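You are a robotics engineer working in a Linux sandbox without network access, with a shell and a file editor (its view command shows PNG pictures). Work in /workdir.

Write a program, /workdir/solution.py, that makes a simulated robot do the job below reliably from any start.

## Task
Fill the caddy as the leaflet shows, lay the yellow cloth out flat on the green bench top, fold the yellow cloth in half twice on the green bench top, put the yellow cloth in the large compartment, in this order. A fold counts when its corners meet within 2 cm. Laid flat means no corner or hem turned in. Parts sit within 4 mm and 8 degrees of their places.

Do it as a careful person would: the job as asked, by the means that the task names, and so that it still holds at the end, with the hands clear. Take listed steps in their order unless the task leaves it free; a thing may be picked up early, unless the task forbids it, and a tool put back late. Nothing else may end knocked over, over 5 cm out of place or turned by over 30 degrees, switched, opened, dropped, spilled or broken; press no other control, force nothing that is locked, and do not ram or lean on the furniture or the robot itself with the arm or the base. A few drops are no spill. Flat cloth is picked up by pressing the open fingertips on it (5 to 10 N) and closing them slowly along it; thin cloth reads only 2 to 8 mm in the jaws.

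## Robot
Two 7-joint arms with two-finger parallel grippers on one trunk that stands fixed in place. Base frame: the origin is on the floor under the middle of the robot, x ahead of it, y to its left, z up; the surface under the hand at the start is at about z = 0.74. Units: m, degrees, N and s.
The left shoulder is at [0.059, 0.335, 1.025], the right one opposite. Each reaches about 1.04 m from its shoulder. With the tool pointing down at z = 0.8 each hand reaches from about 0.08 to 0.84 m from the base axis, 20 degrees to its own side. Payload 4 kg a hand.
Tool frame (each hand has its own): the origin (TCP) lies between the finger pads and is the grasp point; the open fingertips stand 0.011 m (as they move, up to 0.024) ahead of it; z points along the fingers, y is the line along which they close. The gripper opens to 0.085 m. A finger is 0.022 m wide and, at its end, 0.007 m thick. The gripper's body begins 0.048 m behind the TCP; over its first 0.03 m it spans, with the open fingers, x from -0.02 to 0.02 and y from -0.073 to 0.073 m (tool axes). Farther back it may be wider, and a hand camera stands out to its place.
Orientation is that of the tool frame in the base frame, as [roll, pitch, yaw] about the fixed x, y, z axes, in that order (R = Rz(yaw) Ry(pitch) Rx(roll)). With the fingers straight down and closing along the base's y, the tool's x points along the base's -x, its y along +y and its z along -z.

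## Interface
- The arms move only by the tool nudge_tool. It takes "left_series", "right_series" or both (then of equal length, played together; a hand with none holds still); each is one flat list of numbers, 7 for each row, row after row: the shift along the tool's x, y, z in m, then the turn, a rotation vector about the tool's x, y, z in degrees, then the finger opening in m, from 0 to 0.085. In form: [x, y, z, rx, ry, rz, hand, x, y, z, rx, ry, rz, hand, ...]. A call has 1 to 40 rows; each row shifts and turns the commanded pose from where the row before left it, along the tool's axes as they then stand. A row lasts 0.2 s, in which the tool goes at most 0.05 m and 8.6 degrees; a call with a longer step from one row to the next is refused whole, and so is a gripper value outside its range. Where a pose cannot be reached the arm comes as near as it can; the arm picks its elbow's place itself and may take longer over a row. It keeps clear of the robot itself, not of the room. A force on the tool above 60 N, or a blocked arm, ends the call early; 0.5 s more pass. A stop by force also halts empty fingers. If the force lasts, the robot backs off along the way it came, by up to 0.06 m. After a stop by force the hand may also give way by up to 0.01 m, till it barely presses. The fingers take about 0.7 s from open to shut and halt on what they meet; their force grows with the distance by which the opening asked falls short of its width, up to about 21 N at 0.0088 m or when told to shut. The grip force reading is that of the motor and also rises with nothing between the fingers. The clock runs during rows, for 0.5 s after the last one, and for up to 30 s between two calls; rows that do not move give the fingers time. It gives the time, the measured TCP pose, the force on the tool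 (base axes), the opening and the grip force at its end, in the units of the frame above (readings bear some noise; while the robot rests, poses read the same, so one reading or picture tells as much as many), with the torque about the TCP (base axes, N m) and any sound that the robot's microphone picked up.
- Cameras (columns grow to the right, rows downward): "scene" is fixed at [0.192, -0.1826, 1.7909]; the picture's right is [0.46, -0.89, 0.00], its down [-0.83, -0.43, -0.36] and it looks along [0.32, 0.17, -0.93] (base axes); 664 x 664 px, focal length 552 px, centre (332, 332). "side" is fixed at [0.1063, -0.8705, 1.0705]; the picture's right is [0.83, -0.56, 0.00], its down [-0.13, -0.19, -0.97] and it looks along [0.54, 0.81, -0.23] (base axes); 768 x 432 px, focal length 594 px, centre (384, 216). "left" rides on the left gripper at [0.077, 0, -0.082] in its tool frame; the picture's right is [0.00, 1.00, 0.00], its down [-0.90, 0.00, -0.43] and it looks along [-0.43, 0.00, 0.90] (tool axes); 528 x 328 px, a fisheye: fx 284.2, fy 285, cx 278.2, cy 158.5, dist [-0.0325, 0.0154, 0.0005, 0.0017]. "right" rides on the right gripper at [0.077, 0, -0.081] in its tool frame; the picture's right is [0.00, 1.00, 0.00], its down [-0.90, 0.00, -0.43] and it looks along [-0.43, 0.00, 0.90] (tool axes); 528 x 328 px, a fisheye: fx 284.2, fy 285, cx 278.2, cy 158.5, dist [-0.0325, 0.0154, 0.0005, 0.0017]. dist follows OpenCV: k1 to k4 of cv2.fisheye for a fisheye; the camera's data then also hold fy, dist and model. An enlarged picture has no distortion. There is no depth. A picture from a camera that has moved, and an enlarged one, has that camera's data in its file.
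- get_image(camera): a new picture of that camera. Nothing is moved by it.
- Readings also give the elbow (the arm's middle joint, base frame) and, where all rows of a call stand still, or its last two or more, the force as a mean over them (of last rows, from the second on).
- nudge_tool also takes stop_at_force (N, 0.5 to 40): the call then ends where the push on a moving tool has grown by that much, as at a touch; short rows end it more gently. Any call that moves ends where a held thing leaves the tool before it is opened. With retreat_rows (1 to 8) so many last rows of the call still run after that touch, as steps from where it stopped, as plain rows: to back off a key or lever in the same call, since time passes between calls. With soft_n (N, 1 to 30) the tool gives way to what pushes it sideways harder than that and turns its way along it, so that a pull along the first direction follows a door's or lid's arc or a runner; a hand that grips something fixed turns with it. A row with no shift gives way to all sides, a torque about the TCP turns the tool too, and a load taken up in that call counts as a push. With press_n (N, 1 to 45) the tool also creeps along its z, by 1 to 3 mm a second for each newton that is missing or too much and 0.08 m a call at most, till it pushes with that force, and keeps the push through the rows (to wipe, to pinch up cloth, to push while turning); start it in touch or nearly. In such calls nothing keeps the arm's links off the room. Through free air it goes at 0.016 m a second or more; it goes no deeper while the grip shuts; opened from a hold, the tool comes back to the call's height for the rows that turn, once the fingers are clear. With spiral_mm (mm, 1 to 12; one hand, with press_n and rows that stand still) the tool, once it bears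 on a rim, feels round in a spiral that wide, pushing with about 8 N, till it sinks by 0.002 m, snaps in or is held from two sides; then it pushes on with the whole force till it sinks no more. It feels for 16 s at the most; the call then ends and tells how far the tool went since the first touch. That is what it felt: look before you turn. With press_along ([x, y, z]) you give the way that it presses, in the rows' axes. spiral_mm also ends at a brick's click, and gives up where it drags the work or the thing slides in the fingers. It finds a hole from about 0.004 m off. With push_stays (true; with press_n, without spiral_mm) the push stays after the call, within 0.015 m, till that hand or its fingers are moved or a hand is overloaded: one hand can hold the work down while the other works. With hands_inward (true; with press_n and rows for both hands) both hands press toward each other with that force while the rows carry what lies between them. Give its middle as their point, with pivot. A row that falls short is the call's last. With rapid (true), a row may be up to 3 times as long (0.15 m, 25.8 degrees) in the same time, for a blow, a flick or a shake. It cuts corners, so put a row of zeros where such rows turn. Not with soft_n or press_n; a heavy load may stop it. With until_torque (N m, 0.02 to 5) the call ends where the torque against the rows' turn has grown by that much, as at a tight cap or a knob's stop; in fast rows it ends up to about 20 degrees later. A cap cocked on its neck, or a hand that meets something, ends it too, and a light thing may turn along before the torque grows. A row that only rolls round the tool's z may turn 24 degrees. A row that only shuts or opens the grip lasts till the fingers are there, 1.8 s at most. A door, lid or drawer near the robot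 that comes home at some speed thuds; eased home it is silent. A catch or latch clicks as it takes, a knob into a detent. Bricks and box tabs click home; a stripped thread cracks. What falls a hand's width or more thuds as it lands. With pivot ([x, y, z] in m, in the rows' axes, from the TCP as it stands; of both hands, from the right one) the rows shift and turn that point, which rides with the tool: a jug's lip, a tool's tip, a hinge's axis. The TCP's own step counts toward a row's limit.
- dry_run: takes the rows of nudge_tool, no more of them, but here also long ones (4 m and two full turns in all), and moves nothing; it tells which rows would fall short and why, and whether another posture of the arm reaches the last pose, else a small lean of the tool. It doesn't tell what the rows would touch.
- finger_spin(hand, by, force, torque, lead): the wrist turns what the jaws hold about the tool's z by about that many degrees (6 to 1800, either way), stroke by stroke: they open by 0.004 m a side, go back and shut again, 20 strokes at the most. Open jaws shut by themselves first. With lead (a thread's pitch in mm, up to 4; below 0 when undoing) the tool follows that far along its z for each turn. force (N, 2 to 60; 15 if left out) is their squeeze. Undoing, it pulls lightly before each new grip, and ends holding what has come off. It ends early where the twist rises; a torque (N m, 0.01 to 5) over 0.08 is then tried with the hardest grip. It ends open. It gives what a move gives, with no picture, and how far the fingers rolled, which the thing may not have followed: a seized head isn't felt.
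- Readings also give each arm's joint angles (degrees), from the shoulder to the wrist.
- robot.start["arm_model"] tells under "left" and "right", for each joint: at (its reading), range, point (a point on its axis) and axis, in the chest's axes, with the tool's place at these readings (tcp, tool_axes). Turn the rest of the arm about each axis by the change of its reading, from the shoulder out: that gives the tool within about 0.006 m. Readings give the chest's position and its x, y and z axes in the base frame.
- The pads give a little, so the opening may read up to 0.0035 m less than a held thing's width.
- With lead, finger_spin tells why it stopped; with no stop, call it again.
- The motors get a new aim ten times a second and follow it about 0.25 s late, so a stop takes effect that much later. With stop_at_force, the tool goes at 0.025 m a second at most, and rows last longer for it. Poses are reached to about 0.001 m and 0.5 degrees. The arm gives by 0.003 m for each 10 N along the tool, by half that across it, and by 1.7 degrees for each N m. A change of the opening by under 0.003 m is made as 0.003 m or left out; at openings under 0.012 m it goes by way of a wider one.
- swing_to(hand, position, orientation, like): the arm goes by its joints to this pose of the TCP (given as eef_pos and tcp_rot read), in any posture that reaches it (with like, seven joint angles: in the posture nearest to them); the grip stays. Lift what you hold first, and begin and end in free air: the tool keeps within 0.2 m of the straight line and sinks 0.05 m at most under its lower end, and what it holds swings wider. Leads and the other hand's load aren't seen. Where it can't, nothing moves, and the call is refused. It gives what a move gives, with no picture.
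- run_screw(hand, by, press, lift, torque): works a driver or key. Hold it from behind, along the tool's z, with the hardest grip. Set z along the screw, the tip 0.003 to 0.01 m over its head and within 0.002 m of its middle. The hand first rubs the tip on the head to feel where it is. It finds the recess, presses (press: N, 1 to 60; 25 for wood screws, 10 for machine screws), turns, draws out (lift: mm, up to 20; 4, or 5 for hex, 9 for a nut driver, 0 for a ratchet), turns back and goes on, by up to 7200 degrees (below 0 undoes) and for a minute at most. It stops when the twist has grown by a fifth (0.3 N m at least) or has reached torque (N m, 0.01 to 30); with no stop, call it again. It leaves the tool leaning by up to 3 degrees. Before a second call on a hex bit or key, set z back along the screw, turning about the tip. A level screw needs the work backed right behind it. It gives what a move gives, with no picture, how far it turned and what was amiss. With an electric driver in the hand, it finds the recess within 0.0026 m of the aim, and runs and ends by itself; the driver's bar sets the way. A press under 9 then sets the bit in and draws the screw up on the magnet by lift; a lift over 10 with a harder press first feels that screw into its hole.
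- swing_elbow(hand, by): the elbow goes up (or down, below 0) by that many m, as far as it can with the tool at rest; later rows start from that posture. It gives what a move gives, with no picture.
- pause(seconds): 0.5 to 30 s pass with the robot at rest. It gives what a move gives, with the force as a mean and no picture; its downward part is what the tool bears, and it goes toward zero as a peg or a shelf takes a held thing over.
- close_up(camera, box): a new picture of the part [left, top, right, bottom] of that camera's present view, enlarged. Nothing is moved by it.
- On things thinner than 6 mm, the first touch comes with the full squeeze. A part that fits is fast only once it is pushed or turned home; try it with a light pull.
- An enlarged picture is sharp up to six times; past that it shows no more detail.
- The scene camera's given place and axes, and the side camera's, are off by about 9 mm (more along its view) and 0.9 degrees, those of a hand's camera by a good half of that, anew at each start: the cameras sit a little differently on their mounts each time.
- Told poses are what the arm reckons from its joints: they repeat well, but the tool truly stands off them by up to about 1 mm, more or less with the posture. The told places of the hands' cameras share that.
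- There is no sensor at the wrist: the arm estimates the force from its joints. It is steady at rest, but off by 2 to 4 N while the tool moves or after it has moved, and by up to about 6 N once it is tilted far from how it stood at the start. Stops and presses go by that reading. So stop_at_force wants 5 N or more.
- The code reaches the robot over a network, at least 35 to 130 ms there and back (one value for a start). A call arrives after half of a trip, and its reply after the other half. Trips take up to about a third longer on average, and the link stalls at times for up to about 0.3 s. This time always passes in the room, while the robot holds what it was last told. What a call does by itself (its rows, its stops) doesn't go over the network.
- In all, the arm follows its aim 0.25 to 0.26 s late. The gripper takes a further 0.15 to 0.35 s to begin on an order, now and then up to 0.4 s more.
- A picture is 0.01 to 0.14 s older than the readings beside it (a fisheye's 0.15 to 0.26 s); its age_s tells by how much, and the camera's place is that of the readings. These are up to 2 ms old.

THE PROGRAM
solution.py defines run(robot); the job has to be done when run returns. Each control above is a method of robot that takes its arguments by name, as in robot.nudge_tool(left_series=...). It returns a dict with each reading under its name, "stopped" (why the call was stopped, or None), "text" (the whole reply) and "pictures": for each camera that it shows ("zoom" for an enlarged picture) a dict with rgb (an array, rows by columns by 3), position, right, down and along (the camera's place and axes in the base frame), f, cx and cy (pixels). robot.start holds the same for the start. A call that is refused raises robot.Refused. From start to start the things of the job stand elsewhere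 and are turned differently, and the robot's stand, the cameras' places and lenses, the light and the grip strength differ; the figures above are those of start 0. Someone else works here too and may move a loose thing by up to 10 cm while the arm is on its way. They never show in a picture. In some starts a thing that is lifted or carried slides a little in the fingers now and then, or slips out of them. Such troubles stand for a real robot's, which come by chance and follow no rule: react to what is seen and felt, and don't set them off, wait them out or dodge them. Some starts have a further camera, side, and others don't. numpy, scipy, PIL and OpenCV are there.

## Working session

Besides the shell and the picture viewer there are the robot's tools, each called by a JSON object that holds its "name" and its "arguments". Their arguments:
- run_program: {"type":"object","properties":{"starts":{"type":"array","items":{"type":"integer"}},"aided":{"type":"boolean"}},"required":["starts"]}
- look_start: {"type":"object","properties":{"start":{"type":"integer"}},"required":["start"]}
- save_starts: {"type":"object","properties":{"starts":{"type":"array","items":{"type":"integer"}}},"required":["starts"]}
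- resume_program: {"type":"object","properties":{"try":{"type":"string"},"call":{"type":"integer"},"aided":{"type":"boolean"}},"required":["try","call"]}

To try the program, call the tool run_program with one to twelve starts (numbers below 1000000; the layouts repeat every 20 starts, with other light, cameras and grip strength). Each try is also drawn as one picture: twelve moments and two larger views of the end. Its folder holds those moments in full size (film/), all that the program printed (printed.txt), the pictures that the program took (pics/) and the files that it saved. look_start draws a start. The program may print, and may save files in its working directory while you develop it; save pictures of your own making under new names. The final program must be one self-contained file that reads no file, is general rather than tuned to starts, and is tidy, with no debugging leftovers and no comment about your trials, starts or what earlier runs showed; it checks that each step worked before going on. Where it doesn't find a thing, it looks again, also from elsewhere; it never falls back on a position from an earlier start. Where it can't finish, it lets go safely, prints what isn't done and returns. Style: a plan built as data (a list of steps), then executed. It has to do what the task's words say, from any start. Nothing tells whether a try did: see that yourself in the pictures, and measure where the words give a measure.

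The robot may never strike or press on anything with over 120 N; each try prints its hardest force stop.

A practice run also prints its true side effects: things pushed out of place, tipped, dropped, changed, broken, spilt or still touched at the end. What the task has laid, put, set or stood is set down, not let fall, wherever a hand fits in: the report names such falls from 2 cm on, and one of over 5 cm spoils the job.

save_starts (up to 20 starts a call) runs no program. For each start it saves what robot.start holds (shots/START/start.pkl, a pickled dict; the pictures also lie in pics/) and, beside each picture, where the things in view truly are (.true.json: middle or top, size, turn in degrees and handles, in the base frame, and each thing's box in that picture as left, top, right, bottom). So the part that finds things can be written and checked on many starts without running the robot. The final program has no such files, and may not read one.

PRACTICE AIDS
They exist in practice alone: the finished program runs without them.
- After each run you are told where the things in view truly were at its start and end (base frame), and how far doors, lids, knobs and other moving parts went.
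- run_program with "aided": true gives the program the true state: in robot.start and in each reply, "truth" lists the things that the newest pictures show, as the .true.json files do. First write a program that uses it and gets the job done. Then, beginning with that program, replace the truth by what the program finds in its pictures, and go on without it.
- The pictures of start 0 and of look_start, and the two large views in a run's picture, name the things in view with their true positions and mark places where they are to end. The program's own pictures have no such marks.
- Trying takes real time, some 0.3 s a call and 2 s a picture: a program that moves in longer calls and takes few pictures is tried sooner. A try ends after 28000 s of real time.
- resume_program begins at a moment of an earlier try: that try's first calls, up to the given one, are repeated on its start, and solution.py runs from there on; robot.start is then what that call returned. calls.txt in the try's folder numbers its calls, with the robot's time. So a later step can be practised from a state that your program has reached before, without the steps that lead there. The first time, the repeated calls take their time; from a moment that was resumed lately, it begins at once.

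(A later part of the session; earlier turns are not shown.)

```bash
cd /workdir/dev; cat src/80_cloth.py; cat src/90_plan.py
```

```text
# ---------------------------------------------------------------- spreading, folding and stowing the cloth

TRAIL = Lay(hang=0.36, width=0.2, run=0.4, roll=20, low=0.01, sway=0.03, face=-1)
SPREAD = Lay(hang=0.275, width=CLOTH_SIDE, run=0.245, roll=12, low=0.008, skim=0.08, sway=0.05, face=-1)
FIRST_FOLD = Lay(hang=0.125, width=CLOTH_SIDE, run=0.125, roll=38, low=0.013, skim=0.1)
SECOND_FOLD = Lay(hang=0.128, width=CLOTH_SIDE / 2, run=0.125, roll=38, low=0.016, skim=0.1, brush=0.09)
STOW = Lay(hang=0.135, width=CLOTH_SIDE / 2, run=0.21, roll=13, low=0.013, floor=CADDY_FLOOR - BENCH, clear=0.07)
CORNER_GAP = CLOTH_SIDE - np.sqrt(2) * NIP_DEPTH


class Spoilt(Exception):
    """The cloth has to be laid out anew."""


class Folder:
    """Spreads the cloth, folds it and puts it into the caddy."""

    GOES = 30

    def __init__(self, place):
        self.place, self.rig, self.bench = place, place.rig, place.bench
        self.planner = Planner(place)
        self.dice = np.random.default_rng(0)
        self.home = self.find_home()
        chart = self.bench.cloth.chart
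        self.where = Spot(np.median(chart.points[self.bench.cloth.gap(chart.points) < 0], axis=0), 90.0)
        self.sheet, self.trail, self.layers = None, toward(0), 0

    def find_home(self):
        """The middle of the roomiest place on the bench that is handy for both arms."""
        grid = block(np.arange(0.35, 0.7, 0.01), np.arange(-0.2, 0.4, 0.01), [0.0])[:, :2]
        room = np.minimum(self.planner.room(grid), self.bench.inset(grid))
        return grid[np.argmin(length(grid - (0.5, 0.05)) + 3 * np.maximum(0.22 - room, 0))]

    # ---- looking

    def see(self):
        """The cloth as it lies now."""
        arm = self.rig.left if self.where.xy[1] > -0.05 else self.rig.right
        heading = min((self.where.yaw + 90, self.where.yaw - 90), key=lambda h: abs(wrap(h - arm.aim.heading)))
        views, target = [], self.where.xy
        for _ in range(4):
            views.append(self.place.look_at(arm, at_height(target, BENCH), 0.46, heading, None))
            sheet = self.outline(views, 0.45, 0.002)
            if sheet is None:
                raise Mishap("it is not where it was")
            pixels = views[-1].project(at_height(sheet.line, BENCH))
            box = np.clip([pixels.min(0) - 16, pixels.max(0) + 16], 0, views[-1].rgb.shape[1::-1])
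            views[-1:] = [self.place.eyes[arm].look(box.ravel()), views[-1]]
            self.where = sheet.spot
            if not len(sheet.unseen):
                break
            target = (sheet.spot.xy + sheet.unseen.mean(0)) / 2
        self.sheet = self.outline(views, 0.26, 0.001)
        note(self,self.sheet)
        return self.sheet

    def outline(self, views, reach, cell):
        chart = Chart(views, BENCH + 0.003, self.where.xy, reach, cell)
        lines = chart.outlines(is_yellow(chart))
        return Sheet(chart, lines[0]) if lines and area(lines[0]) > 0.004 else None

    def has_moved(self, sheet, arms):
        """Whether the hands' cameras show the cloth anywhere else than where it was seen."""
        chart = Chart([self.place.eyes[arm].look(None) for arm in arms], BENCH + 0.003, self.where.xy, 0.3, 0.002)
        gaps = sheet.patch.gap(chart.points)
        astray = (is_green(chart) & (gaps < -0.007)) | (is_yellow(chart) & (gaps > 0.03))
        log('  astray',int(astray.sum()*4))
        return astray.sum() * chart.cell ** 2 > 0.0006

    # ---- handling

    def come_over(self, holds, opening):
        """Brings the hands over their Nips."""
        for arm in set(self.place.arms) - {hold.arm for hold in holds}:
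            self.place.park(arm)
        sheet, self.sheet = self.sheet, None
        for hold in sorted(holds, key=lambda hold: length(hold.arm.aim.pos[:2] - self.where.xy)):
            pose = hold.on_bench(0.06, opening)
            self.place.reach(hold.arm, pose, opening=opening, speed=0.24, still=2)
            if length(hold.arm.pose.pos - pose.pos) > 0.01:
                raise Mishap(f"the {hold.arm.side} hand did not get there")
        if self.layers and self.has_moved(sheet, [hold.arm for hold in holds]):
            raise Mishap("it is not where it was")

    def stroke(self, holds, openings):
        """Puts the fingertips down and runs them through these openings."""
        press = holds[0].nip.press
        height, options = (0.006, {"press_n": press}) if press else (0.003, {})
        self.rig.move({hold.arm: [hold.on_bench(height, openings[0])] for hold in holds}, speed=0.15)
        asked = [openings[0]] * 3 + list(openings) + [openings[-1]] * 2
        reached = [openings[0]] * 5 + list(openings)
        self.rig.play({hold.arm: [(hold.on_bench(height, now), next_) for now, next_ in zip(reached, asked)]
                       for hold in holds}, **options)

    @staticmethod
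    def holding(move):
        return all(hold.nip.wad[0] < hold.arm.width < hold.nip.wad[1] for hold in move.holds)

    def run(self, *keys, **options):
        """Runs the hands through key poses; cloth that leaves the fingers does not keep them from the last one."""
        stopped = self.rig.move({arm: [poses[arm] for poses in keys] for arm in keys[0]}, short=True, **options)
        if stopped and "left the tool" in stopped:
            stopped = self.rig.move({arm: [pose] for arm, pose in keys[-1].items()}, short=True, **options)
        miss=max(length(arm.pose.pos-pose.pos) for arm,pose in keys[-1].items())
        if (stopped or miss>0.01) and "stop_at_force" not in options: log('STOPPED',stopped,round(miss,3))
        return stopped

    def take(self, move):
        """Pinches the cloth up and lifts it a little."""
        span = move.holds[0].nip.span
        self.come_over(move.holds, span)
        self.stroke(move.holds, np.linspace(span, 0.0, int(span / 0.0065) + 2))
        w=[h.arm.width for h in move.holds]
        self.rig.play({hold.arm: [(hold.arm.aim.shifted(0.001 * min(row, 6) * UP), 0.0) for row in range(1, 9)]
                       for hold in move.holds})
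        v=[h.arm.width for h in move.holds]
        if self.holding(move):
            self.run(move.rising()[0], speed=0.1)
        log('  lifted',w,v,[h.arm.width for h in move.holds])
        if not self.holding(move):
            self.run({hold.arm: hold.on_bench(0.012) for hold in move.holds}, speed=0.1)
            self.rig.grip({hold.arm: 0.03 for hold in move.holds}, 3)
            self.run({hold.arm: hold.on_bench(0.08) for hold in move.holds})
            raise Mishap("the fingers did not get hold of it")

    def tauten(self, move, gap):
        """Draws the hands apart till the cloth is taut, to this gap at most; returns the Move with the gap reached."""
        stopped = self.run(replace(move, gap=gap).poses(move.lay.head), speed=0.03, stop_at_force=6)
        tips = [hold.arm.pose.pos + fingertip(0.0) * hold.arm.pose.axes[:, 2] for hold in move.holds]
        log('  taut',bool(stopped),round(move.gap,3),round(length(tips[0]-tips[1]),3))
        return replace(move, gap=min(length(tips[0] - tips[1]) - 0.004 * bool(stopped), gap))

    def lay(self, move):
        """Lays the hanging cloth along its lane and lets go of it."""
        lay = move.lay
        self.run(*map(move.poses, lay.course), speed=0.1, still=1)
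        log('  laid',[h.arm.width for h in move.holds],*[h.arm.force.round() for h in move.holds])
        held, (back, aside, low, sag, roll) = self.holding(move), lay.course[-1]
        rise = abs(toward(roll)[1]) * 0.55
        keys = [move.poses((back, aside, low + rise * now, sag, roll), now) for now in (0, 0, 0.008, 0.016, 0.024)]
        self.rig.play({arm: [(poses[arm], opening) for poses, opening in zip(keys, (0.008, 0.016, 0.024, 0.024, 0.024))]
                       for arm in keys[0]})
        self.run(*(move.poses(stage, 0.024) for stage in lay.parting), speed=0.1)
        self.where = Spot(move.lane.place([lay.hang / 2 - 0.01, 0.0]), move.lane.yaw + 90 * (lay.width > lay.hang))
        self.trail = toward(move.lane.yaw)
        if not held:
            raise Mishap("it slipped out of the fingers")

    def perform(self, move, gap=0.0):
        log('move',[(h.arm.side,h.facing,h.pitch,h.nip.point.round(3).tolist()) for h in move.holds],round(move.gap,3),move.lane.xy,round(move.lane.yaw),'face',move.lay.face)
        MOVES.append((len(SHOTS),[(h.nip.point,h.nip.inward) for h in move.holds],move.lane.xy,move.lane.yaw))
        self.take(move)
        self.run(*move.rising()[1:], speed=0.15, still=2)
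        if gap > move.gap + 0.002:
            move = self.tauten(move, gap)
        self.lay(move)

    # ---- spreading

    def pairs(self, sheet):
        """Pairs of Nips worth lifting the cloth by: (worth, left Nip, right Nip, gap to draw them out to)."""
        corners = [corner for corner in sheet.corners if corner.trust > 0.15]
        for one, other in itertools.permutations(corners, 2):
            chord = one.tip - other.tip
            body = unit(-across(chord))
            if (sheet.line.mean(0) - one.tip) @ body > 0 and 0.19 < length(chord) < CLOTH_SIDE + 0.012:
                square = min(one.inward @ unit(body - unit(chord)), other.inward @ unit(body + unit(chord)))
                joined = square > 0.94 and length(chord) > 0.255
                worth = np.sqrt(one.trust * other.trust) * (1.0 + length(chord) if joined else 0.6)
                yield worth, Nip.at_corner(one, -45), Nip.at_corner(other, 45), CORNER_GAP + 0.003
        for corner, way in itertools.product(corners, (1, -1)):
            run = min(sheet.straight(corner, way) - 0.02, 0.25)
            if run > 0.16:
                nips = (Nip.at_corner(corner, -45 * way), Nip.at_hem(*sheet.hem_point(corner, way, run)))
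                yield (0.8 * corner.trust * run / CLOTH_SIDE, *nips[::way], 0.0)

    def hang_out(self, sheet):
        """Lifts the cloth by two promising places and lays it out again; tells whether there are any."""
        options = [(worth * weight * self.dice.uniform(0.85, 1.0), face, *rest) for worth, *rest in self.pairs(sheet)
                   for face, weight in ((-1, 1.0), (1, 0.5 if sheet.cover > 0.8 else 0.8)) if worth > 0.2]
        for worth, face, left, right, gap in sorted(options, key=lambda option: -option[0])[:10]:
            span = min(length(left.point - right.point), CORNER_GAP)
            move = self.planner.move((left, right), span, replace(SPREAD, face=face), self.home)
            if move is not None:
                log('pair',round(worth,2),'hem' if gap==0 else '')
                self.perform(move, gap)
                return True
            log('  no move for',round(worth,2),face)
        return False

    def toss(self, sheet):
        """Lifts the cloth by one of its sharpest corners and trails it over the bench."""
        corners = sorted(sheet.corners, key=lambda corner: corner.angle - 20 * corner.trust + self.dice.uniform(0, 25))
        for corner, face in itertools.product(corners, (-1, 1)):
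            move = self.planner.move((Nip.at_corner(corner),), 0.0, replace(TRAIL, face=face), self.home)
            if move is not None:
                log('toss',round(corner.angle),round(corner.trust,2))
                return self.perform(move)
        self.fetch(sheet)

    def fetch(self, sheet):
        """Lifts the cloth wherever a hand can, on the bench or in the large compartment, and trails it over the bench."""
        points = sheet.chart.points[::10, ::10].reshape(-1, 2)
        inside = self.bench.compartment_room(points)
        ease = np.minimum(np.maximum(inside, self.planner.room(points)) - 0.04, -sheet.patch.gap(points))
        for k in np.argsort(-ease * self.dice.uniform(0.5, 1.0, len(ease)))[:min(12, np.sum(ease > 0.005))]:
            nip = Nip(points[k], toward(self.dice.uniform(0, 360)), span=0.06, still=0.0, floor=STOW.floor * (inside[k] > 0))
            move = self.planner.move((nip,), 0.0, replace(TRAIL, hang=0.26, run=0.3, clear=0.07), self.home)
            if move is not None:
                log('fetch')
                return self.perform(move)
        raise Trouble("no hand can take the cloth up")

    def wipe(self, lacks):
        """Strokes the cloth out toward one or two Lacks, which flattens ridges and what is turned up there."""
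        nips = [Nip(lack.point + min(0.058 + lack.depth, 0.082) * lack.inward, lack.inward, span=0.084, roll=-2, press=7)
                for lack in lacks]
        for choice in [nips] + [[nip] for nip in nips]:
            for crew in self.planner.crews(choice)[:1]:
                holds = [hold for hold, _ in crew]
                log('wipe',[(h.arm.side,h.pitch,h.nip.point.round(3).tolist()) for h in holds])
                MOVES.append((len(SHOTS),[(h.nip.point,h.nip.inward) for h in holds],holds[0].nip.point,0))
                self.come_over(holds, 0.0)
                self.stroke(holds, np.linspace(0.0, 0.084, 11))
                self.run({hold.arm: hold.on_bench(0.06, 0.084) for hold in holds})
                return True
        return False

    def spread(self):
        covers, shortfall, self.layers = [], np.inf, 0
        for go in range(self.GOES):
            try:
                sheet = self.see()
                lacks = [lack for lack in sheet.lacks((CLOTH_SIDE, CLOTH_SIDE)) if lack.depth > 0.007 + 0.0001 * go]
                if not lacks:
                    return
                before, shortfall = shortfall, sum(lack.depth - 0.004 for lack in lacks)
                if sheet.cover > 0.86 and lacks[0].depth < 0.04 and shortfall < 0.8 * before and self.wipe(lacks[:2]):
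                    continue
                covers, shortfall = covers + [sheet.cover], np.inf
                stuck = len(covers) > 2 and max(covers[-2:]) < min(covers[-3] + 0.05, 0.75)
                if stuck or sheet.cover < 0.33 or not self.hang_out(sheet):
                    covers = []
                    self.toss(sheet)
            except Mishap as mishap:
                print(f"cloth: {mishap}")
                log('MISHAP',mishap)
        raise Trouble("the cloth does not come to lie flat")

    # ---- folding

    def expect(self, layers):
        """Looks at the cloth, which should lie neatly in so many layers."""
        sheet = self.sheet if self.sheet is not None else self.see()
        size = CLOTH_SIDE * np.array({1: (1, 1), 2: (1, 0.5), 4: (0.5, 0.5)}[layers])
        lack = sheet.lacks(size)[0].depth
        log('expect',layers,((sheet.size-size)*1000).round(),round(lack*1000))
        if np.max(np.abs(sheet.size - size)) > 0.02 or lack > 0.016:
            raise Spoilt("it does not lie as it should")
        self.layers = layers
        return sheet

    def fold(self, layers):
        """Pinches the cloth of so many layers up along its middle and lays it down doubled."""
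        spot, options = self.expect(layers).spot, []
        lay, hands, turns = (FIRST_FOLD, 2, (0, 90, 180, 270)) if layers == 1 else (SECOND_FOLD, 1, (0, 180))
        for trail in (toward(spot.yaw + turn) for turn in turns):
            gap, middle = (hands - 1) * (CLOTH_SIDE - 0.037), spot.xy + 0.002 * trail
            nips = [Nip(middle + side * gap / 2 * across(trail), trail, span=0.07, still=0.0) for side in (1, -1)]
            brushed = replace(lay, brush=np.copysign(lay.brush, cross2(trail, self.trail)))
            options += filter(None, [self.planner.move(nips[:hands], gap * 1.023, brushed, self.home)])
        if not options:
            raise Trouble("the hands cannot reach the cloth's middle")
        move = min(options, key=lambda move: sum(abs(hold.pitch) for hold in move.holds)
                   + abs(wrap(move.lane.yaw - bearing(move.holds[0].nip.inward))) / 10)
        log('fold',layers,'along last trail',round(move.holds[0].nip.inward@self.trail,1))
        self.perform(move)
        self.expect(2 * layers)

    # ---- stowing

    def stow(self):
        """Takes the folded cloth by its spine and draws it over a wall into the large compartment."""
        sheet, caddy = self.expect(4), self.bench.caddy
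        inward = max((toward(sheet.spot.yaw + turn) for turn in (0, 90, 180, 270)), key=lambda way: way @ self.trail)
        spine = sheet.spot.xy + inward * np.quantile((sheet.line - sheet.spot.xy) @ inward, 0.08)
        nip = Nip(spine + 0.028 * inward, inward, wad=(0.0026, 0.008), roll=30, press=0)
        middle = caddy.place(COMPARTMENT[0])
        lanes = [Spot(middle - 0.068 * toward(caddy.yaw + turn), caddy.yaw + turn) for turn in (0, 180, 90)]
        lanes = [(cost, lane) for cost, lane in zip((0, 0, 0.5), lanes) if self.bench.leaflet.gap(lane.place(STOW.head[:2])) > 0.035]
        move = self.planner.move((nip,), 0.0, STOW, lanes=lanes)
        if move is None:
            raise Trouble("no hand can bring the cloth to the caddy")
        self.perform(move)
        self.expect(4)
# ---------------------------------------------------------------- the plan

class Job:
    """The robot at its bench, with the helpers that the steps of the plan call on."""

    def __init__(self, robot):
        self.place = Workplace(robot)

    @cached_property
    def filler(self):
        return Filler(self.place)

    @cached_property
    def folder(self):
        return Folder(self.place)


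@dataclass(frozen=True)
class Step:
    name: str
    act: Callable
    goes: int = 1           # how often it is tried in a row


LAY_FLAT = Step("lay the cloth out flat", lambda job: job.folder.spread())
PLAN = [
    Step("look over the bench", lambda job: job.place.get_ready()),
    *(Step(f"put the {part.name} in its place", lambda job, part=part: job.filler.fit(part)) for part in PARTS),
    LAY_FLAT,
    Step("fold the cloth in half", lambda job: job.folder.fold(layers=1), goes=4),
    Step("fold the cloth in half again", lambda job: job.folder.fold(layers=2), goes=4),
    Step("put the cloth in the large compartment", lambda job: job.folder.stow(), goes=6),
    Step("take the hands clear", lambda job: [job.place.park(arm) for arm in job.place.arms]),
]
FRESH_STARTS = 1


def carry_out(job, step):
    for _ in range(step.goes):
        try:
            return step.act(job)
        except Mishap as mishap:
            print(f"{step.name}: {mishap}")
            log('MISHAP',step.name,mishap)
    raise Trouble("it went amiss time and again")


def run(robot):
    robot=Spy(robot)
    job, index, fresh_starts = Job(robot), 0, 0
    try:
        while index < len(PLAN):
            try:
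                log('STEP',PLAN[index].name,robot.n)
                carry_out(job, PLAN[index])
                index += 1
            except Spoilt as reason:
                print(f"{PLAN[index].name}: {reason}")
                log('SPOILT',reason)
                fresh_starts += 1
                if fresh_starts > FRESH_STARTS:
                    raise Trouble("the cloth came out wrong time and again") from reason
                index = PLAN.index(LAY_FLAT)
        log('DONE')
    except (Trouble, robot.Refused) as trouble:
        log('TROUBLE',trouble)
        print(f"Stopped: {trouble}. Not done: " + "; ".join(step.name for step in PLAN[index:]))
    except Exception:
        import traceback; log(traceback.format_exc())
    finally: save_shots()
```

```bash
cd /workdir/dev; cat src/20_camera.py src/30_sight.py src/50_workplace.py
```

```text
# ---------------------------------------------------------------- cameras

class View:
    """A picture with its camera; `mount` corrects the told pose (shift and turn, in the camera's axes)."""

    def __init__(self, picture, mount=np.zeros(6)):
        self.picture = picture
        self.rgb = picture["rgb"]
        told = np.array([picture["right"], picture["down"], picture["along"]]).T
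        left, _, right = np.linalg.svd(told)
        self.told_axes, self.told_origin = left @ right, np.array(picture["position"], float)
        self.focal = np.array([picture["f"], picture.get("fy", picture["f"])])
        self.centre = np.array([picture["cx"], picture["cy"]]) - 0.5
        self.fisheye = picture.get("dist") if picture.get("model") == "fisheye" else None
        self.remount(mount)

    def remount(self, mount):
        self.origin = self.told_origin + self.told_axes @ mount[:3]
        self.axes = self.told_axes @ turn_matrix(mount[3:])
        return self

    def _stretch(self, angle):
        return 1 + sum(k * angle ** (2 * n + 2) for n, k in enumerate(self.fisheye))

    def project(self, points):
        local = (np.asarray(points) - self.origin) @ self.axes
        flat = local[..., :2] / np.maximum(local[..., 2:], 1e-3)
        if self.fisheye is not None:
            radius = length(flat)[..., None] + 1e-9
            angle = np.arctan(radius)
            flat = flat * angle * self._stretch(angle) / radius
        return flat * self.focal + self.centre

    def rays(self, pixels):
        flat = (np.asarray(pixels, float) - self.centre) / self.focal
        if self.fisheye is not None:
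            radius = length(flat)[..., None] + 1e-9
            angle = radius
            for _ in range(5):
                angle = radius / self._stretch(angle)
            flat = flat * np.tan(angle) / radius
        return at_height(flat, 1.0) @ self.axes.T

    def on_level(self, pixels, z):
        rays = self.rays(pixels)
        return self.origin + rays * (z - self.origin[2]) / np.minimum(rays[..., 2:], -1e-3)

    def contains(self, pixels, border=3):
        size = np.array(self.rgb.shape[1::-1])
        return np.all((pixels >= border) & (pixels <= size - 1 - border), axis=-1)


def sample(image, pixels):
    """Bilinear samples of an image at (column, row) positions."""
    flat = np.asarray(pixels, np.float32).reshape(-1, 2)
    padded = np.resize(flat, (-(-len(flat) // 512), 512, 2))
    values = cv2.remap(image, padded, None, cv2.INTER_LINEAR, borderMode=cv2.BORDER_CONSTANT)
    return values.reshape(-1, *image.shape[2:])[:len(flat)].reshape(np.shape(pixels)[:-1] + image.shape[2:])


def snap_to_edges(view, image, points, tangents, inward, reach):
    """Finds, near each model point, the step up of `image` toward `inward`.

    Returns the pixels found, the picture's normals there and the steepness of each step.
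    """
    pixels = view.project(points)
    along = unit(view.project(points + 1e-3 * tangents) - pixels)
    normals = across(along)
    normals *= np.sign(np.sum(normals * (view.project(points + 1e-3 * inward) - pixels), -1))[:, None]
    offsets = np.arange(-np.ceil(reach) - 2, np.ceil(reach) + 2.1, 0.5)
    grid = pixels[:, None] + offsets[:, None] * normals[:, None]
    profiles = np.mean([sample(image, grid + slide * along[:, None]) for slide in (-2, -1, 0, 1, 2)], axis=0)
    slope = ndimage.gaussian_filter1d(profiles, 1.3, axis=1, order=1, mode="nearest")
    peaks = (slope >= np.roll(slope, 1, 1)) & (slope >= np.roll(slope, -1, 1)) & (np.abs(offsets) <= reach)
    best = np.argmax(np.where(peaks, slope, 0) * np.exp(-0.5 * (offsets / reach) ** 2), axis=1)
    best = np.clip(best, 1, len(offsets) - 2)
    rows = np.arange(len(points))
    before, top, after = (slope[rows, best + k] for k in (-1, 0, 1))
    fine = np.clip(0.25 * (before - after) / np.minimum(before - 2 * top + after, -1e-9), -0.5, 0.5)
    seen = peaks[rows, best] & view.contains(grid[:, 0]) & view.contains(grid[:, -1])
    return pixels + (offsets[best] + fine)[:, None] * normals, normals, np.where(seen, 2 * top, 0.0)
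def align(pairings, guess, moved, reach, stiffness=0.0):
    """Refines parameters so that model edges fall on the edges found.

    `pairings` holds (view, model points, pixels, normals, weights); `moved(x, view, points)` projects the model.
    Returns the parameters and how far each edge point is still off.
    """
    def misses(x):
        return np.concatenate([np.sum((moved(x, view, points) - pixels) * normals, -1) * weights
                               for view, points, pixels, normals, weights in pairings])

    result = least_squares(lambda x: np.concatenate([misses(x), (x - guess) * np.maximum(stiffness, 1e-3)]), guess,
                           loss="cauchy", f_scale=max(0.4, reach / 6), x_scale=0.01, max_nfev=15)
    return result.x, np.abs(misses(result.x))


CAMERA_PLACE = np.array([0.077, 0.0, -0.081])
CAMERA_AXES = {"right": [0.0, 1.0, 0.0], "down": [-0.9028, 0.0, -0.4301], "along": [-0.4301, 0.0, 0.9028]}
MIDDLE_BOX = (130, 0, 426, 296)
FINGER_BOXES = {-1: (70, 180, 218, 328), 1: (338, 180, 486, 328)}
# Edges of the wide open finger pad on the tool's +y side: two ends in mm, the brighter side, samples.
PAD_EDGES = (
    ((10.89, 44.40, -24.32), (11.07, 44.31, 5.68), (0, 1, 0), 16),
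    ((10.89, 49.54, -24.32), (11.01, 49.44, -4.32), (0, -1, 0), 10),
    ((10.88, 45.20, -25.88), (10.88, 48.20, -25.88), (0, 0, 1), 6),
    ((-11.11, 42.80, -24.18), (-10.94, 42.79, 4.82), (0, -1, 0), 16),
    ((-5.90, 42.50, 10.79), (6.10, 42.49, 10.71), (0, -1, 0), 8),
)


def edge_model(edges):
    """Points, tangents and brighter sides along straight edges that are given in mm."""
    rows = [(point / 1000, unit(np.subtract(end, start)), bright)
            for start, end, bright, count in edges for point in np.linspace(start, end, count)]
    return np.array(rows).transpose(1, 0, 2)


def find_mount(pictures):
    """How a hand camera sits on its mount, from pictures [(side of the finger, picture)] of its own pads."""
    shots = []
    for side, picture in pictures:
        view = View({**picture, **CAMERA_AXES, "position": CAMERA_PLACE})
        shots.append((view, 16 * np.sqrt(view.rgb.astype(np.float32).mean(-1)), edge_model(PAD_EDGES) * [1, side, 1]))
    shifts = block(*(np.arange(-span, span, step) for span, step in ((0.012, 8e-4), (0.012, 8e-4), (0.022, 0.002))))
    scores = 0.0
    for view, image, (points, tangents, bright) in shots:
        soft, pixels = cv2.GaussianBlur(image, (0, 0), 2.5), view.project(points)
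        normals = across(unit(view.project(points + 1e-3 * tangents) - pixels))
        normals *= 4 * np.sign(np.sum(normals * (view.project(points + 1e-3 * bright) - pixels), -1))[:, None]
        moved = view.project(points - (shifts @ view.axes.T)[:, None])
        scores = scores + np.clip(sample(soft, moved + normals) - sample(soft, moved - normals), -25, 25).sum(1)
    mount = np.concatenate([shifts[np.argmax(scores)], np.zeros(3)])
    for reach in (10, 6, 3, 2):
        pairings = []
        for view, image, model in shots:
            pixels, normals, steps = snap_to_edges(view.remount(mount), image, *model, reach)
            pairings.append((view, model[0], pixels, normals, steps > 2))
        mount, _ = align(pairings, mount, lambda x, view, points: view.remount(x).project(points), reach, 20.0)
    return mount


def hand_blocks(opening):
    """Convex lumps, in the tool frame, that cover the fingers and the gripper's body."""
    half, tip = opening / 2, fingertip(opening)
    yield block((-0.032, 0.032), (-0.04, 0.04), (-0.075, -0.067))
    for mirror in ([1, 1, 1], [1, -1, 1]):
        pad = block((-0.012, 0.012), (half - 0.001, half + 0.008), (tip - 0.04, tip + 0.001))
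        back = block((-0.012, 0.012), (half, half + 0.016), (tip - 0.045, tip - 0.009))
        knuckle = block((-0.015, 0.015), (half - 0.002, half + 0.034), (tip - 0.06, tip - 0.038))
        root = block((-0.02, 0.02), (0.002, 0.05), (-0.07,))
        yield from (np.vstack([pad, back]) * mirror, np.vstack([knuckle, root]) * mirror)


class HandView(View):
    """A hand camera's view: `tint` has its colours as shares of the bench's green, `clear` is 0 on the hand."""

    def __init__(self, picture, mount, green, pose, lumps):
        super().__init__({**picture, "position": pose.pos + pose.axes @ CAMERA_PLACE}, mount)
        self.tint = (self.rgb + np.float32(4)) / green
        self.clear = np.ones(self.rgb.shape[:2], np.float32)
        for lump in lumps:
            outline = cv2.convexHull(np.int32(np.round(self.project(pose.pos + lump @ pose.axes.T))))
            cv2.fillConvexPoly(self.clear, outline, 0.0)

    def sees(self, points):
        pixels, ahead = self.project(points), unit(points - self.origin) @ self.axes[:, 2]
        return self.contains(pixels) & (sample(self.clear, pixels) > 0.99) & (ahead > 0.3)

    def redness(self, green_weight):
        return self.tint[..., 0] - green_weight * self.tint[..., 1]

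    def green_at(self, points):
        tint = sample(self.tint, self.project(points))
        return tint[..., 0] < 1.16 * tint[..., 1]


class Eye:
    """A hand's camera."""

    def __init__(self, rig, arm):
        self.robot, self.arm = rig.robot, arm
        self.mount, self.green = np.zeros(6), None

    def picture(self, box=None):
        if box is None:
            return self.robot.get_image(camera=self.arm.side)["pictures"][self.arm.side]
        return self.robot.close_up(camera=self.arm.side, box=[float(v) for v in box])["pictures"]["zoom"]

    def finger_pictures(self):
        return [(side, self.picture(box)) for side, box in FINGER_BOXES.items()]

    def calibrate(self, finger_pictures, bench_pictures):
        self.mount = find_mount(finger_pictures)
        colours = np.concatenate([cv2.blur(picture["rgb"], (3, 3)).reshape(-1, 3) for picture in bench_pictures])
        green = (colours[:, 1] > 1.1 * colours[:, 0]) & (colours[:, 1] > 1.05 * colours[:, 2]) & (colours[:, 1] > 40)
        if green.mean() < 0.03:
            raise Trouble("the green bench top is not in sight")
        self.green = np.median(colours[green], axis=0).astype(np.float32) + 4

    def view(self, picture, pose, opening, held=()):
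        return HandView(picture, self.mount, self.green, pose, [*hand_blocks(opening), *held])

    def look(self, box=MIDDLE_BOX, held=()):
        return self.view(self.picture(box), self.arm.pose, self.arm.width, held)


def viewing_pose(target, distance, heading, pitch=0.0):
    """The pose in which the hand's camera has the target in the middle of the free part of its picture."""
    pose = Pose(np.zeros(3), heading, lean_toward(toward(heading), pitch))
    return pose.shifted(target - pose.axes @ (distance * unit([-0.3, 0.0, 0.95]) + CAMERA_PLACE))


class Chart:
    """Views laid onto a level plane, each cell from the view that shows it best; columns run along x.

    `red` and `blue` are log ratios to green and `light` is the log brightness; all are zero on the bare bench.
    """

    def __init__(self, views, z, centre, reach, cell):
        self.cell, self.corner = cell, np.asarray(centre)[:2] - reach
        columns, rows = np.int32(np.broadcast_to(reach, 2) * 2 / cell) + 1
        self.points = self.corner + cell * np.dstack(np.meshgrid(np.arange(columns), np.arange(rows)))
        self.tint = np.ones((rows, columns, 3), np.float32)
        best, points = np.zeros((rows, columns)), at_height(self.points, z)
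        for view in views:
            merit = unit(view.origin - points)[..., 2] * view.sees(points) * view.focal[0] ** 0.1
            soft = cv2.GaussianBlur(view.tint, (0, 0), max(0.5, 0.4 * cell * view.focal[0] / (view.origin[2] - z)))
            self.tint[merit > best] = sample(soft, view.project(points))[merit > best]
            best = np.maximum(best, merit)
        self.seen = best > 0
        self.red, self.blue, self.light = self.tones(0.7)

    def tones(self, blur):
        red, green, blue = np.log(cv2.GaussianBlur(self.tint, (0, 0), blur) + 1e-3).transpose(2, 0, 1)
        return red - green, blue - green, green

    def cells(self, points):
        return (np.asarray(points)[..., :2] - self.corner) / self.cell

    def read(self, layer, points):
        return sample(np.float32(layer), self.cells(points))

    def outlines(self, mask):
        """The outlines of a mask's patches in base coordinates, the largest first."""
        found, _ = cv2.findContours(np.uint8(mask), cv2.RETR_EXTERNAL, cv2.CHAIN_APPROX_NONE)
        return [self.corner + self.cell * line[:, 0] for line in sorted(found, key=cv2.contourArea, reverse=True)]

    def filled(self, outline):
        return cv2.fillPoly(np.zeros(self.seen.shape, np.uint8), [np.int32(np.round(self.cells(outline)))], 1) > 0

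    def gaps(self, mask):
        """The distance from each cell to the mask, below zero inside it."""
        outside, inside = (cv2.distanceTransform(np.uint8(part), cv2.DIST_L2, 5) for part in (~mask, mask))
        return np.clip(outside - inside, -2000, 2000) * self.cell

    def opened(self, mask, width):
        size = int(width / self.cell) | 1
        disc = cv2.getStructuringElement(cv2.MORPH_ELLIPSE, (size, size))
        return cv2.morphologyEx(np.uint8(mask), cv2.MORPH_OPEN, disc) > 0

    def best_fit(self, inside, around, size, margin, step):
        """The score and Spot of the rectangle with the most `inside` evidence in it and `around` evidence about it."""
        half = int((np.hypot(*size[:2]) / 2 + margin[1]) / self.cell) + 1
        offsets = self.cell * np.dstack(np.meshgrid(*[np.arange(-half, half + 1)] * 2))
        best = (-np.inf, None)
        for yaw in np.arange(0, 180, step):
            gap = Spot(np.zeros(2), yaw).gap(offsets, size)
            zones = ((inside, gap < 0), (around, (gap > margin[0]) & (gap < margin[1])))
            score = sum(cv2.filter2D(np.float32(evidence), -1, np.float32(zone / zone.sum()),
                                     borderType=cv2.BORDER_CONSTANT) for evidence, zone in zones)
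            peak = np.unravel_index(np.argmax(score), score.shape)
            if score[peak] > best[0]:
                best = (float(score[peak]), Spot(self.points[peak], float(yaw)))
        return best


def hull(points):
    return cv2.convexHull(np.float32(points))[:, 0].astype(float)


def area(outline):
    return cv2.contourArea(np.float32(outline))
# ---------------------------------------------------------------- the arms at the bench

CRUISE = BENCH + 0.13


class Workplace:
    """The arms, their cameras and what these have shown of the bench."""

    def __init__(self, robot):
        self.rig = Rig(robot)
        self.arms = list(self.rig.arms.values())
        self.eyes = {arm: Eye(self.rig, arm) for arm in self.arms}
        self.bench = None

    @staticmethod
    def stations(arm, shift=(0.0, 0.0)):
        """Poses from which an arm sees its half of the bench, the inner one first."""
        targets = [at_height(np.add((0.5, arm.sign * y), shift), BENCH) for y in (0.16, 0.5)]
        return [viewing_pose(target, 0.47, arm.sign * 90, -16) for target in targets]

    def reach(self, arm, pose, **options):
        """Takes an empty hand to a pose, by the joints where rows cannot get it there."""
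        if any(map(arm.can_run, arm.routes(pose, CRUISE))):
            stopped = self.rig.travel(arm, pose, CRUISE, **options)
        elif (joints := arm.posture(pose, 3)) is None:
            raise Mishap(f"the {arm.side} arm does not reach {np.round(pose.pos, 3)}")
        else:
            self.rig.go(arm, arm.raised(arm.aim, CRUISE), **options)
            stopped = self.rig.swing(arm, pose, joints)
        if stopped:
            raise Mishap(f"the {arm.side} arm was stopped on its way: {stopped}")

    def park(self, arm):
        home = Pose(arm.around(arm.sign * 47, 0.40, 1.02), arm.sign * 110)
        if length(arm.aim.pos - home.pos) > 0.02:
            self.reach(arm, home, speed=0.24)

    def get_ready(self):
        """Brings the arms into a known posture, calibrates their cameras and finds everything on the bench."""
        views = []
        for arm in self.arms:
            outer = self.stations(arm)[1]
            self.rig.swing(arm, outer, arm.posture(outer))
        for arm, eye in self.eyes.items():
            shots, fingers = [], []
            for pose in self.stations(arm):
                self.reach(arm, pose, opening=WIDE_OPEN, still=3)
                shots.append((eye.picture(), arm.pose, arm.width))
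                fingers += eye.finger_pictures()
            eye.calibrate(fingers, [shot[0] for shot in shots])
            views += [eye.view(*shot) for shot in shots]
        self.bench = Bench(views)
        for arm in self.arms:
            arm.room = self.bench.hand_room

    def survey(self, parts, shift=(0.0, 0.0)):
        """Looks over the whole bench again."""
        views = []
        for arm, eye in self.eyes.items():
            self.park(self.rig.other(arm))
            for pose in self.stations(arm, shift):
                self.reach(arm, pose, opening=WIDE_OPEN, still=3, speed=0.24)
                views.append(eye.look(None))
        self.bench.update(views, parts)
        return views

    def viewpoint(self, arm, target, distance, heading):
        """A pose from which an arm sees a target from above, with about this heading, or None."""
        options = itertools.product((0, 30, -30, 60, -60, 90, -90, 135, -135, 180), (0, -15, 12, 24, 36))
        for turn, pitch in sorted(options, key=lambda option: abs(option[0]) / 6 + abs(option[1] + 5)):
            pose = viewing_pose(target, distance, heading + turn, pitch)
            if arm.posture(pose, 10) is not None:
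                return pose
        return None

    def look_at(self, arm, target, distance, heading, box=MIDDLE_BOX):
        pose = self.viewpoint(arm, target, distance, heading)
        if pose is None:
            raise Trouble(f"the {arm.side} hand cannot get a view of {np.round(target, 2)}")
        self.park(self.rig.other(arm))
        self.reach(arm, pose, opening=WIDE_OPEN, still=3, speed=0.24)
        return self.eyes[arm].look(box)
```

```bash
cd /workdir/dev; cat src/40_things.py src/70_sheet.py
```

```text
# ---------------------------------------------------------------- the things of the job

def likeness(chart, colour, blur=0.0025):
    """How like a colour (red, blue, light) each cell is, from 0 to 1."""
    tones = np.minimum(np.dstack(chart.tones(blur / chart.cell)), (0.85, 1.0, 1.0))
    return np.exp(-0.5 * np.sum(((tones - colour) / (0.15, 0.11, 0.5)) ** 2, -1)) * chart.seen


def is_green(chart):
    return chart.seen & (chart.red < 0.13) & (np.abs(chart.blue) < 0.13)


def is_yellow(chart):
    """The cloth: deep yellow, with the paler sheen that borders on it."""
    deep = chart.opened(chart.seen & (chart.blue < -0.5) & (chart.red > 0.2), 0.005)
    return (chart.gaps(deep) < 0.008) & chart.seen & (chart.red > 0.2) & (chart.blue < -0.27) if deep.any() else deep


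CADDY_SIZE = (0.22774, 0.34374)
CADDY_WALL = 0.00574
CADDY_FLOOR = BENCH + 0.006
CADDY_TOP = BENCH + 0.030
CADDY_WOOD = (0.51, -0.19, -0.1)
COMPARTMENT = (np.array([0.0, 0.0585]), (0.212, 0.210))


def wall_edges(inset):
    """The top edges of the caddy's walls, outer (inset 0) or inner, with the side on which the wall's top lies."""
    x, y = np.multiply(CADDY_SIZE, 500) - inset * 1000
    z, turn = CADDY_TOP * 1000, 1 if inset else -1
    return edge_model([edge for s in (1, -1) for edge in (
        ((s * x, 10 - y, z), (s * x, y - 10, z), (s * turn, 0, 0), 40),
        ((10 - x, s * y, z), (x - 10, s * y, z), (0, s * turn, 0), 26))])


def spot_of(x):
    return Spot(x[:2], np.degrees(x[2]))


def shows_caddy(views, spot):
    """Whether the side walls and the end walls both show where they should, with the green bench beyond them."""
    points, tangents, inward = wall_edges(0.0)
    ends, seen, found = np.abs(tangents[:, 0]) > 0.5, 0, 0
    points, tangents, inward = spot.place(points), tangents @ spin(spot.yaw).T, inward @ spin(spot.yaw).T
    for view in views:
        pixels, _, steps = snap_to_edges(view, view.redness(0.5), points, tangents, inward, 2)
        beyond = view.green_at(points - 0.005 * inward) | view.green_at(at_height(points - 0.006 * inward, BENCH))
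        seen = seen + view.sees(points)
        found = found + (view.sees(points) & beyond & (steps > 0.03) & (length(pixels - view.project(points)) < 1.2))
    return all(found[walls].sum() >= max(6, 0.4 * seen[walls].sum()) for walls in (ends, ~ends))


def fit_caddy(views, spot, reaches=(8, 6, 3, 2)):
    """The caddy's place from the edges of its walls' tops, or None if they are not there."""
    x = np.array([*spot.xy, np.radians(spot.yaw)])
    for reach in reaches:
        model = wall_edges(0.0) if reach > 5 else np.hstack([wall_edges(0.0), wall_edges(CADDY_WALL)])
        spot, pairings = spot_of(x), []
        for view in views:
            image = view.redness(1.0 if reach > 5 else 0.5)
            tangents, inward = model[1:] @ spin(spot.yaw).T
            pixels, normals, steps = snap_to_edges(view, image, spot.place(model[0]), tangents, inward, reach)
            good = (steps > 0.03) & view.sees(spot.place(model[0]))
            pairings.append((view, model[0][good], pixels[good], normals[good], 1.0))
        x, _ = align(pairings, x, lambda x, view, points: view.project(spot_of(x).place(points)), reach)
    return spot_of(x) if shows_caddy(views, spot_of(x)) else None


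def find_caddy(views, centre, reach, leaflet):
    """The caddy's Spot, turned so that its pockets lie toward -y, or None."""
    chart = Chart(views, CADDY_TOP, centre, reach, 0.004)
    wood = likeness(chart, CADDY_WOOD) * (leaflet.gap(chart.points) > 0)
    score, spot = chart.best_fit(wood, is_green(chart), CADDY_SIZE, (0.004, 0.025), 3)
    spot = fit_caddy(views, spot) if score > 1.0 else None
    if spot is None:
        return None
    floor = Chart(views, CADDY_FLOOR, spot.xy, 0.21, 0.001)
    lines = cv2.GaussianBlur(floor.light, (0, 0), 4) - floor.light
    half = block(np.arange(-0.08, 0.081, 0.002), np.arange(-0.15, -0.07, 0.002), [0.0])
    ends = [replace(spot, yaw=spot.yaw + turn) for turn in (0, 180)]
    return max(ends, key=lambda end: np.abs(floor.read(lines, end.place(half))).mean())


def rounded(size, radius, z):
    """Points round a rectangle with rounded corners, at a height."""
    rays = np.array([toward(angle) for angle in np.arange(7.5, 360, 15)])
    return at_height(np.sign(rays) * (np.asarray(size) / 2 - radius) + radius * rays, z)


@dataclass(frozen=True, eq=False)
class Part:
    """A part as the leaflet shows it. Its outline is that of a `body` with clean edges and of rough `bristles`."""
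    name: str
    size: tuple
    colour: tuple
    seat: tuple             # x, y and turn of its place in the caddy
    rim: float              # height of what it has to go between
    tips: float             # height of the fingertips above its foot when it is held
    gauge: float            # the opening when it is held
    body: tuple             # length, width, corner radius, lower and upper height
    bristles: tuple = ()

    @property
    def round(self):
        return self.size[0] == self.size[1]

    @property
    def shape(self):
        """Points of its convex outline, and the weight that each deserves in a fit."""
        solids = [(solid, weight) for solid, weight in ((self.body, 1.0), (self.bristles, 0.15)) if solid]
        rings = [(rounded(solid[:2], solid[2], z), weight) for solid, weight in solids for z in solid[3:]]
        return np.vstack([ring for ring, _ in rings]), np.repeat([weight for _, weight in rings], 24)

    def seat_in(self, caddy):
        return Spot(caddy.place(self.seat[:2]), caddy.yaw + self.seat[2])


DIVIDER = Part("divider", (0.214, 0.008, 0.036), (0.46, -0.01, -0.6), (0.0, -0.052, 0), 0.024, 0.016, 0.008,
               (0.214, 0.008, 0.001, 0.001, 0.0355))
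CREAM_BRUSH = Part("cream brush", (0.12, 0.035, 0.038), (0.41, -0.2, -0.4), (-0.030, -0.089, 0), 0.008, 0.026, 0.031,
                   (0.12, 0.035, 0.008, 0.003, 0.012), (0.110, 0.029, 0.002, 0.036))
BLACK_BRUSH = replace(CREAM_BRUSH, name="black brush", colour=(0.39, 0.06, -1.6), seat=(-0.030, -0.140, 0))
DAUBER = Part("dauber", (0.036, 0.036, 0.036), (0.58, -0.21, -0.87), (0.068, -0.089, 90), 0.008, 0.022, 0.031,
              (0.036, 0.036, 0.018, 0.001, 0.012), (0.031, 0.031, 0.0155, 0.035))
TIN = Part("red tin", (0.036, 0.036, 0.024), (0.85, 0.1, -0.4), (0.068, -0.140, 90), 0.008, 0.012, 0.0355,
           (0.036, 0.036, 0.018, 0.014, 0.022))
PARTS = (DIVIDER, CREAM_BRUSH, BLACK_BRUSH, DAUBER, TIN)


def silhouette(view, points, weights, placed):
    """Samples along a convex shape's outline in a view: points, placed tangents and weights."""
    pixels = view.project(placed)
    ring = cv2.convexHull(np.float32(pixels), returnPoints=False).ravel()
    rows = []
    for a, b in zip(ring, np.roll(ring, -1)):
        count = int(np.ceil(length(pixels[a] - pixels[b]) / 6))
        rows += [[*(points[a] + share * (points[b] - points[a])), *unit(placed[b] - placed[a]), min(weights[[a, b]])]
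                 for share in (np.arange(count) + 0.5) / count]
    rows = np.array(rows)
    return rows[:, :3], rows[:, 3:6], rows[:, 6]


def fit_outline(view, part, guess, place, reaches, stiffness=0.0):
    """Fits `place(x, points)` of a part to its outline against the green bench; returns x and the share that fits."""
    image, x = 0.7 * view.redness(1.4), np.array(guess, float)
    shape, trust = part.shape
    for reach in reaches:
        points, tangents, weights = silhouette(view, shape, trust, place(x, shape))
        placed = place(x, points)
        inward = np.cross(tangents, placed - view.origin)
        inward = unit(inward * np.sum(inward * (place(x, shape).mean(0) - placed), -1)[:, None])
        pixels, normals, steps = snap_to_edges(view, image, placed, tangents, inward, reach)
        seen = view.sees(placed)
        good = seen & (steps > 0.012)
        if good.sum() < 6:
            return x, 0.0
        pairing = (view, points[good], pixels[good], normals[good], weights[good] if reach < 8 else 1.0)
        x, misses = align([pairing], x, lambda x, view, points: view.project(place(x, points)), reach, stiffness)
    return x, np.sum(misses < 1.5) / seen.sum()


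def fit_part(view, part, spot, reaches=(14, 8, 4, 3)):
    """The Spot of a part that stands on the bench near a guess, and the share of its outline that fits."""
    x, share = fit_outline(view, part, [*spot.xy, np.radians(spot.yaw)],
                           lambda x, points: spot_of(x).place(points) + BENCH * UP, reaches, (0, 0, 1.0))
    return spot_of(x), share


LEAFLET_TOP = BENCH + 0.27


class Patch:
    """A flat outline on the bench, which may be empty."""

    def __init__(self, chart, mask):
        self.chart, self.gaps = chart, chart.gaps(mask) - 1.0

    def gap(self, points):
        return self.chart.read(self.gaps, points) + 1.0


class Bench:
    """What is known of the bench top and of the things on it."""

    def __init__(self, views):
        chart = Chart(views, BENCH, (0.62, 0.0), np.array([0.55, 0.9]), 0.003)
        greens = chart.outlines(chart.opened(is_green(chart), 0.012))
        if not greens or area(greens[0]) < 0.2:
            raise Trouble("the green bench top is not in sight")
        centre, self.size, yaw = cv2.minAreaRect(np.float32(np.vstack([g for g in greens if area(g) > 0.02])))
        self.top = Spot(np.array(centre), yaw)
        self.reach = np.abs(spin(yaw)[:2, :2]) @ self.size / 2 + 0.02
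        white = (chart.red > 0.15) & (chart.red < 0.45) & (chart.blue > 0.0) & (chart.light > -0.35)
        sheets = [line for line in chart.outlines(chart.opened(white & (self.inset(chart.points) > 0.015), 0.007))
                  if area(line) > 0.002]
        self.leaflet = Patch(chart, chart.filled(hull(np.vstack(sheets))) if sheets else np.zeros_like(white))
        self.caddy, self.cloth, self.spots = None, None, {}
        self.update(views, PARTS)

    def update(self, views, parts):
        """Finds the caddy, the cloth and these parts anew in views of the whole bench."""
        self.caddy = find_caddy(views, self.top.xy, self.reach, self.leaflet) if self.caddy is None else (
            fit_caddy(views, self.caddy) or find_caddy(views, self.top.xy, self.reach, self.leaflet))
        if self.caddy is None:
            raise Trouble("the caddy is not in sight")
        chart = Chart(views, BENCH + 0.01, self.top.xy, self.reach, 0.0025)
        self.cloth = Patch(chart, is_yellow(chart) & self.open_top(chart.points))
        self.spots = {}
        for part in parts:
            spot = self.search(views, part, self.top.xy, self.reach, 0.0025)
            if spot is not None:
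                self.spots[part] = spot

    def inset(self, points):
        """How far points lie within the bench's edges."""
        return -self.top.gap(points, self.size)

    def open_top(self, points):
        return (self.inset(points) > 0) & (self.leaflet.gap(points) > 0.004) & (self.caddy.gap(points, CADDY_SIZE) > 0)

    def room(self, points, but=None):
        """The distance from points to the nearest thing, leaving out one part or the cloth."""
        gaps = [self.leaflet.gap(points), self.caddy.gap(points, CADDY_SIZE)]
        gaps += [spot.gap(points, part.size) for part, spot in self.spots.items() if part is not but]
        return np.min(gaps + ([] if but is self.cloth else [self.cloth.gap(points)]), axis=0)

    def compartment_room(self, points):
        """How far points lie within the large compartment."""
        return -replace(self.caddy, xy=self.caddy.place(COMPARTMENT[0])).gap(points, COMPARTMENT[1])

    def hand_room(self, pose):
        """How far a hand in this pose keeps from the leaflet, which leans back."""
        centres, radii = pose.pos + HAND_BALLS[:, :3] @ pose.axes.T, HAND_BALLS[:, 3]
        gaps = self.leaflet.gap(centres - np.outer(centres[:, 2] - BENCH, [0.35, 0.0, 0.0]))
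        return float(np.min(np.maximum(gaps, centres[:, 2] - LEAFLET_TOP) - radii))

    def search(self, views, part, centre, reach, cell):
        """The Spot on the open bench top that looks most like a part, or None."""
        chart = Chart(views, BENCH + part.size[2] - 0.004, centre, reach, cell)
        like = likeness(chart, part.colour, 0.0025 if part.bristles else 0.001)
        like *= (self.inset(chart.points) > -0.02) & (self.leaflet.gap(chart.points) > 0) & ~is_yellow(chart)
        like *= self.caddy.gap(chart.points, CADDY_SIZE) > 0.002
        foreign = np.float32(~is_green(chart) & ~is_yellow(chart) & (self.inset(chart.points) > 0))
        core = np.maximum(np.subtract(part.size[:2], 0.01), 0.006)
        step = 180 if part.round else 3 if part is DIVIDER else 10
        score, spot = chart.best_fit(like, -0.6 * np.maximum(like, 0.7 * foreign), core, (0.014, 0.026), step)
        self.score = score
        return spot if score > 0.3 else None
# ---------------------------------------------------------------- the cloth as it is seen

CLOTH_SIDE = 0.293
STEP = 0.001


@dataclass(frozen=True)
class Corner:
    """A point of the outline; `trust` runs from 0 for a blunt bend to 1 for a crisp right angle."""
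    index: int
    tip: np.ndarray
    inward: np.ndarray
    angle: float
    trust: float


@dataclass(frozen=True)
class Lack:
    """A point that the cloth should reach and does not, by `depth`; `inward` leads from it to the cloth."""
    point: np.ndarray
    inward: np.ndarray
    depth: float


class Sheet:
    """The cloth's outline, as points one STEP apart that run anticlockwise."""

    def __init__(self, chart, line):
        self.chart = chart
        line = ndimage.gaussian_filter1d(line, 1.2, axis=0, mode="wrap")
        line = line if np.sum(cross2(line, np.roll(line, -1, 0))) > 0 else line[::-1]
        run = np.concatenate([[0.0], np.cumsum(length(np.diff(line, axis=0)))])
        self.line = np.stack([np.interp(np.arange(0, run[-1], STEP), run, values) for values in line.T], -1)
        self.patch = Patch(chart, chart.filled(self.line))
        self.cover = area(self.line) / CLOTH_SIDE ** 2
        centre, size, yaw = cv2.minAreaRect(np.float32(self.line))
        self.spot = Spot(np.array(centre), yaw if size[0] >= size[1] else yaw + 90)
        self.size = np.array([max(size), min(size)])
        self.unseen = self.line[chart.read(chart.gaps(~chart.seen), self.line) < 0.003]
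        self.corners = self.find_corners()

    def stretch(self, index, first, last):
        """The points from `first` to `last` metres along the outline, counted from an index."""
        steps = np.linspace(first, last, int(abs(last - first) / STEP) + 1) / STEP
        return self.line[(index + np.int32(np.round(steps))) % len(self.line)]

    def angles(self, reach):
        """The inner angle at each point, taken this far to both sides."""
        ahead, behind = (np.roll(self.line, way * int(reach / STEP), 0) - self.line for way in (-1, 1))
        return np.degrees(np.arctan2(cross2(ahead, behind), np.sum(ahead * behind, -1))) % 360

    def find_corners(self):
        near, far = self.angles(0.009), self.angles(0.028)
        sharp = near + far
        peaks = np.flatnonzero((sharp == ndimage.minimum_filter1d(sharp, 41, mode="wrap")) & (far < 145))
        corners = []
        for index in peaks:
            sides = [self.stretch(index, way * 0.004, way * 0.03) for way in (1, -1)]
            inward = unit(sum(unit(side[-1] - side[0]) for side in sides))
            trust = np.exp(-0.5 * (((far[index] - 93) / 16) ** 2 + ((near[index] - 100) / 20) ** 2))
            corners.append(Corner(index, self.line[index] - 0.0015 * inward, inward, far[index], float(trust)))
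        return corners

    def straight(self, corner, way):
        """How far the outline runs on from a corner before it bends off."""
        points = self.stretch(corner.index, 0.0, way * 1.1 * CLOTH_SIDE)
        onward = np.sum(unit(points[35:-20] - points[0]) * unit(points[55:] - points[35:-20]), -1)
        return STEP * (45 + np.argmax(np.append(onward < 0.9, True)))

    def hem_point(self, corner, way, run):
        """A point of the hem this far from a corner, and the way into the cloth there."""
        edge = self.stretch(corner.index, way * (run - 0.015), way * (run + 0.005))
        return edge[-6], way * across(unit(edge[-1] - edge[0]))

    def fitted(self, size):
        """The Spot of the rectangle of this size that holds the outline and follows most of it."""
        def misses(x):
            gaps = spot_of(x).gap(self.line[::3], size)
            return np.where(gaps > 0, 2 * gaps, gaps)
        start = [*self.spot.xy, np.radians(self.spot.yaw)]
        return spot_of(least_squares(misses, start, loss="soft_l1", f_scale=0.002, x_scale=0.01).x)

    def lacks(self, size):
        """Where the outline falls short of a rectangle's of this size, the worst place first."""
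        tips = self.fitted(size).place(np.multiply(size, [(-0.5, -0.5), (0.5, -0.5), (0.5, 0.5), (-0.5, 0.5)]))
        sides = list(zip(tips, np.roll(tips, -1, 0)))
        points = np.vstack([np.linspace(start, end, 20, endpoint=False) for start, end in sides])
        inwards = [toward(bearing(end - start) + (90 if k else 45)) for start, end in sides for k in range(20)]
        depths, nearest = cKDTree(self.line).query(points)
        depths *= self.patch.gap(points) > 0
        lacks = []
        for k in np.argsort(-depths - 0.003 * (np.arange(80) % 20 == 0)):
            if all(length(points[k] - lack.point) > 0.1 for lack in lacks):
                inward = unit(self.line[nearest[k]] - points[k] + 0.008 * inwards[k])
                lacks.append(Lack(points[k], inward, float(depths[k])))
        return lacks
```

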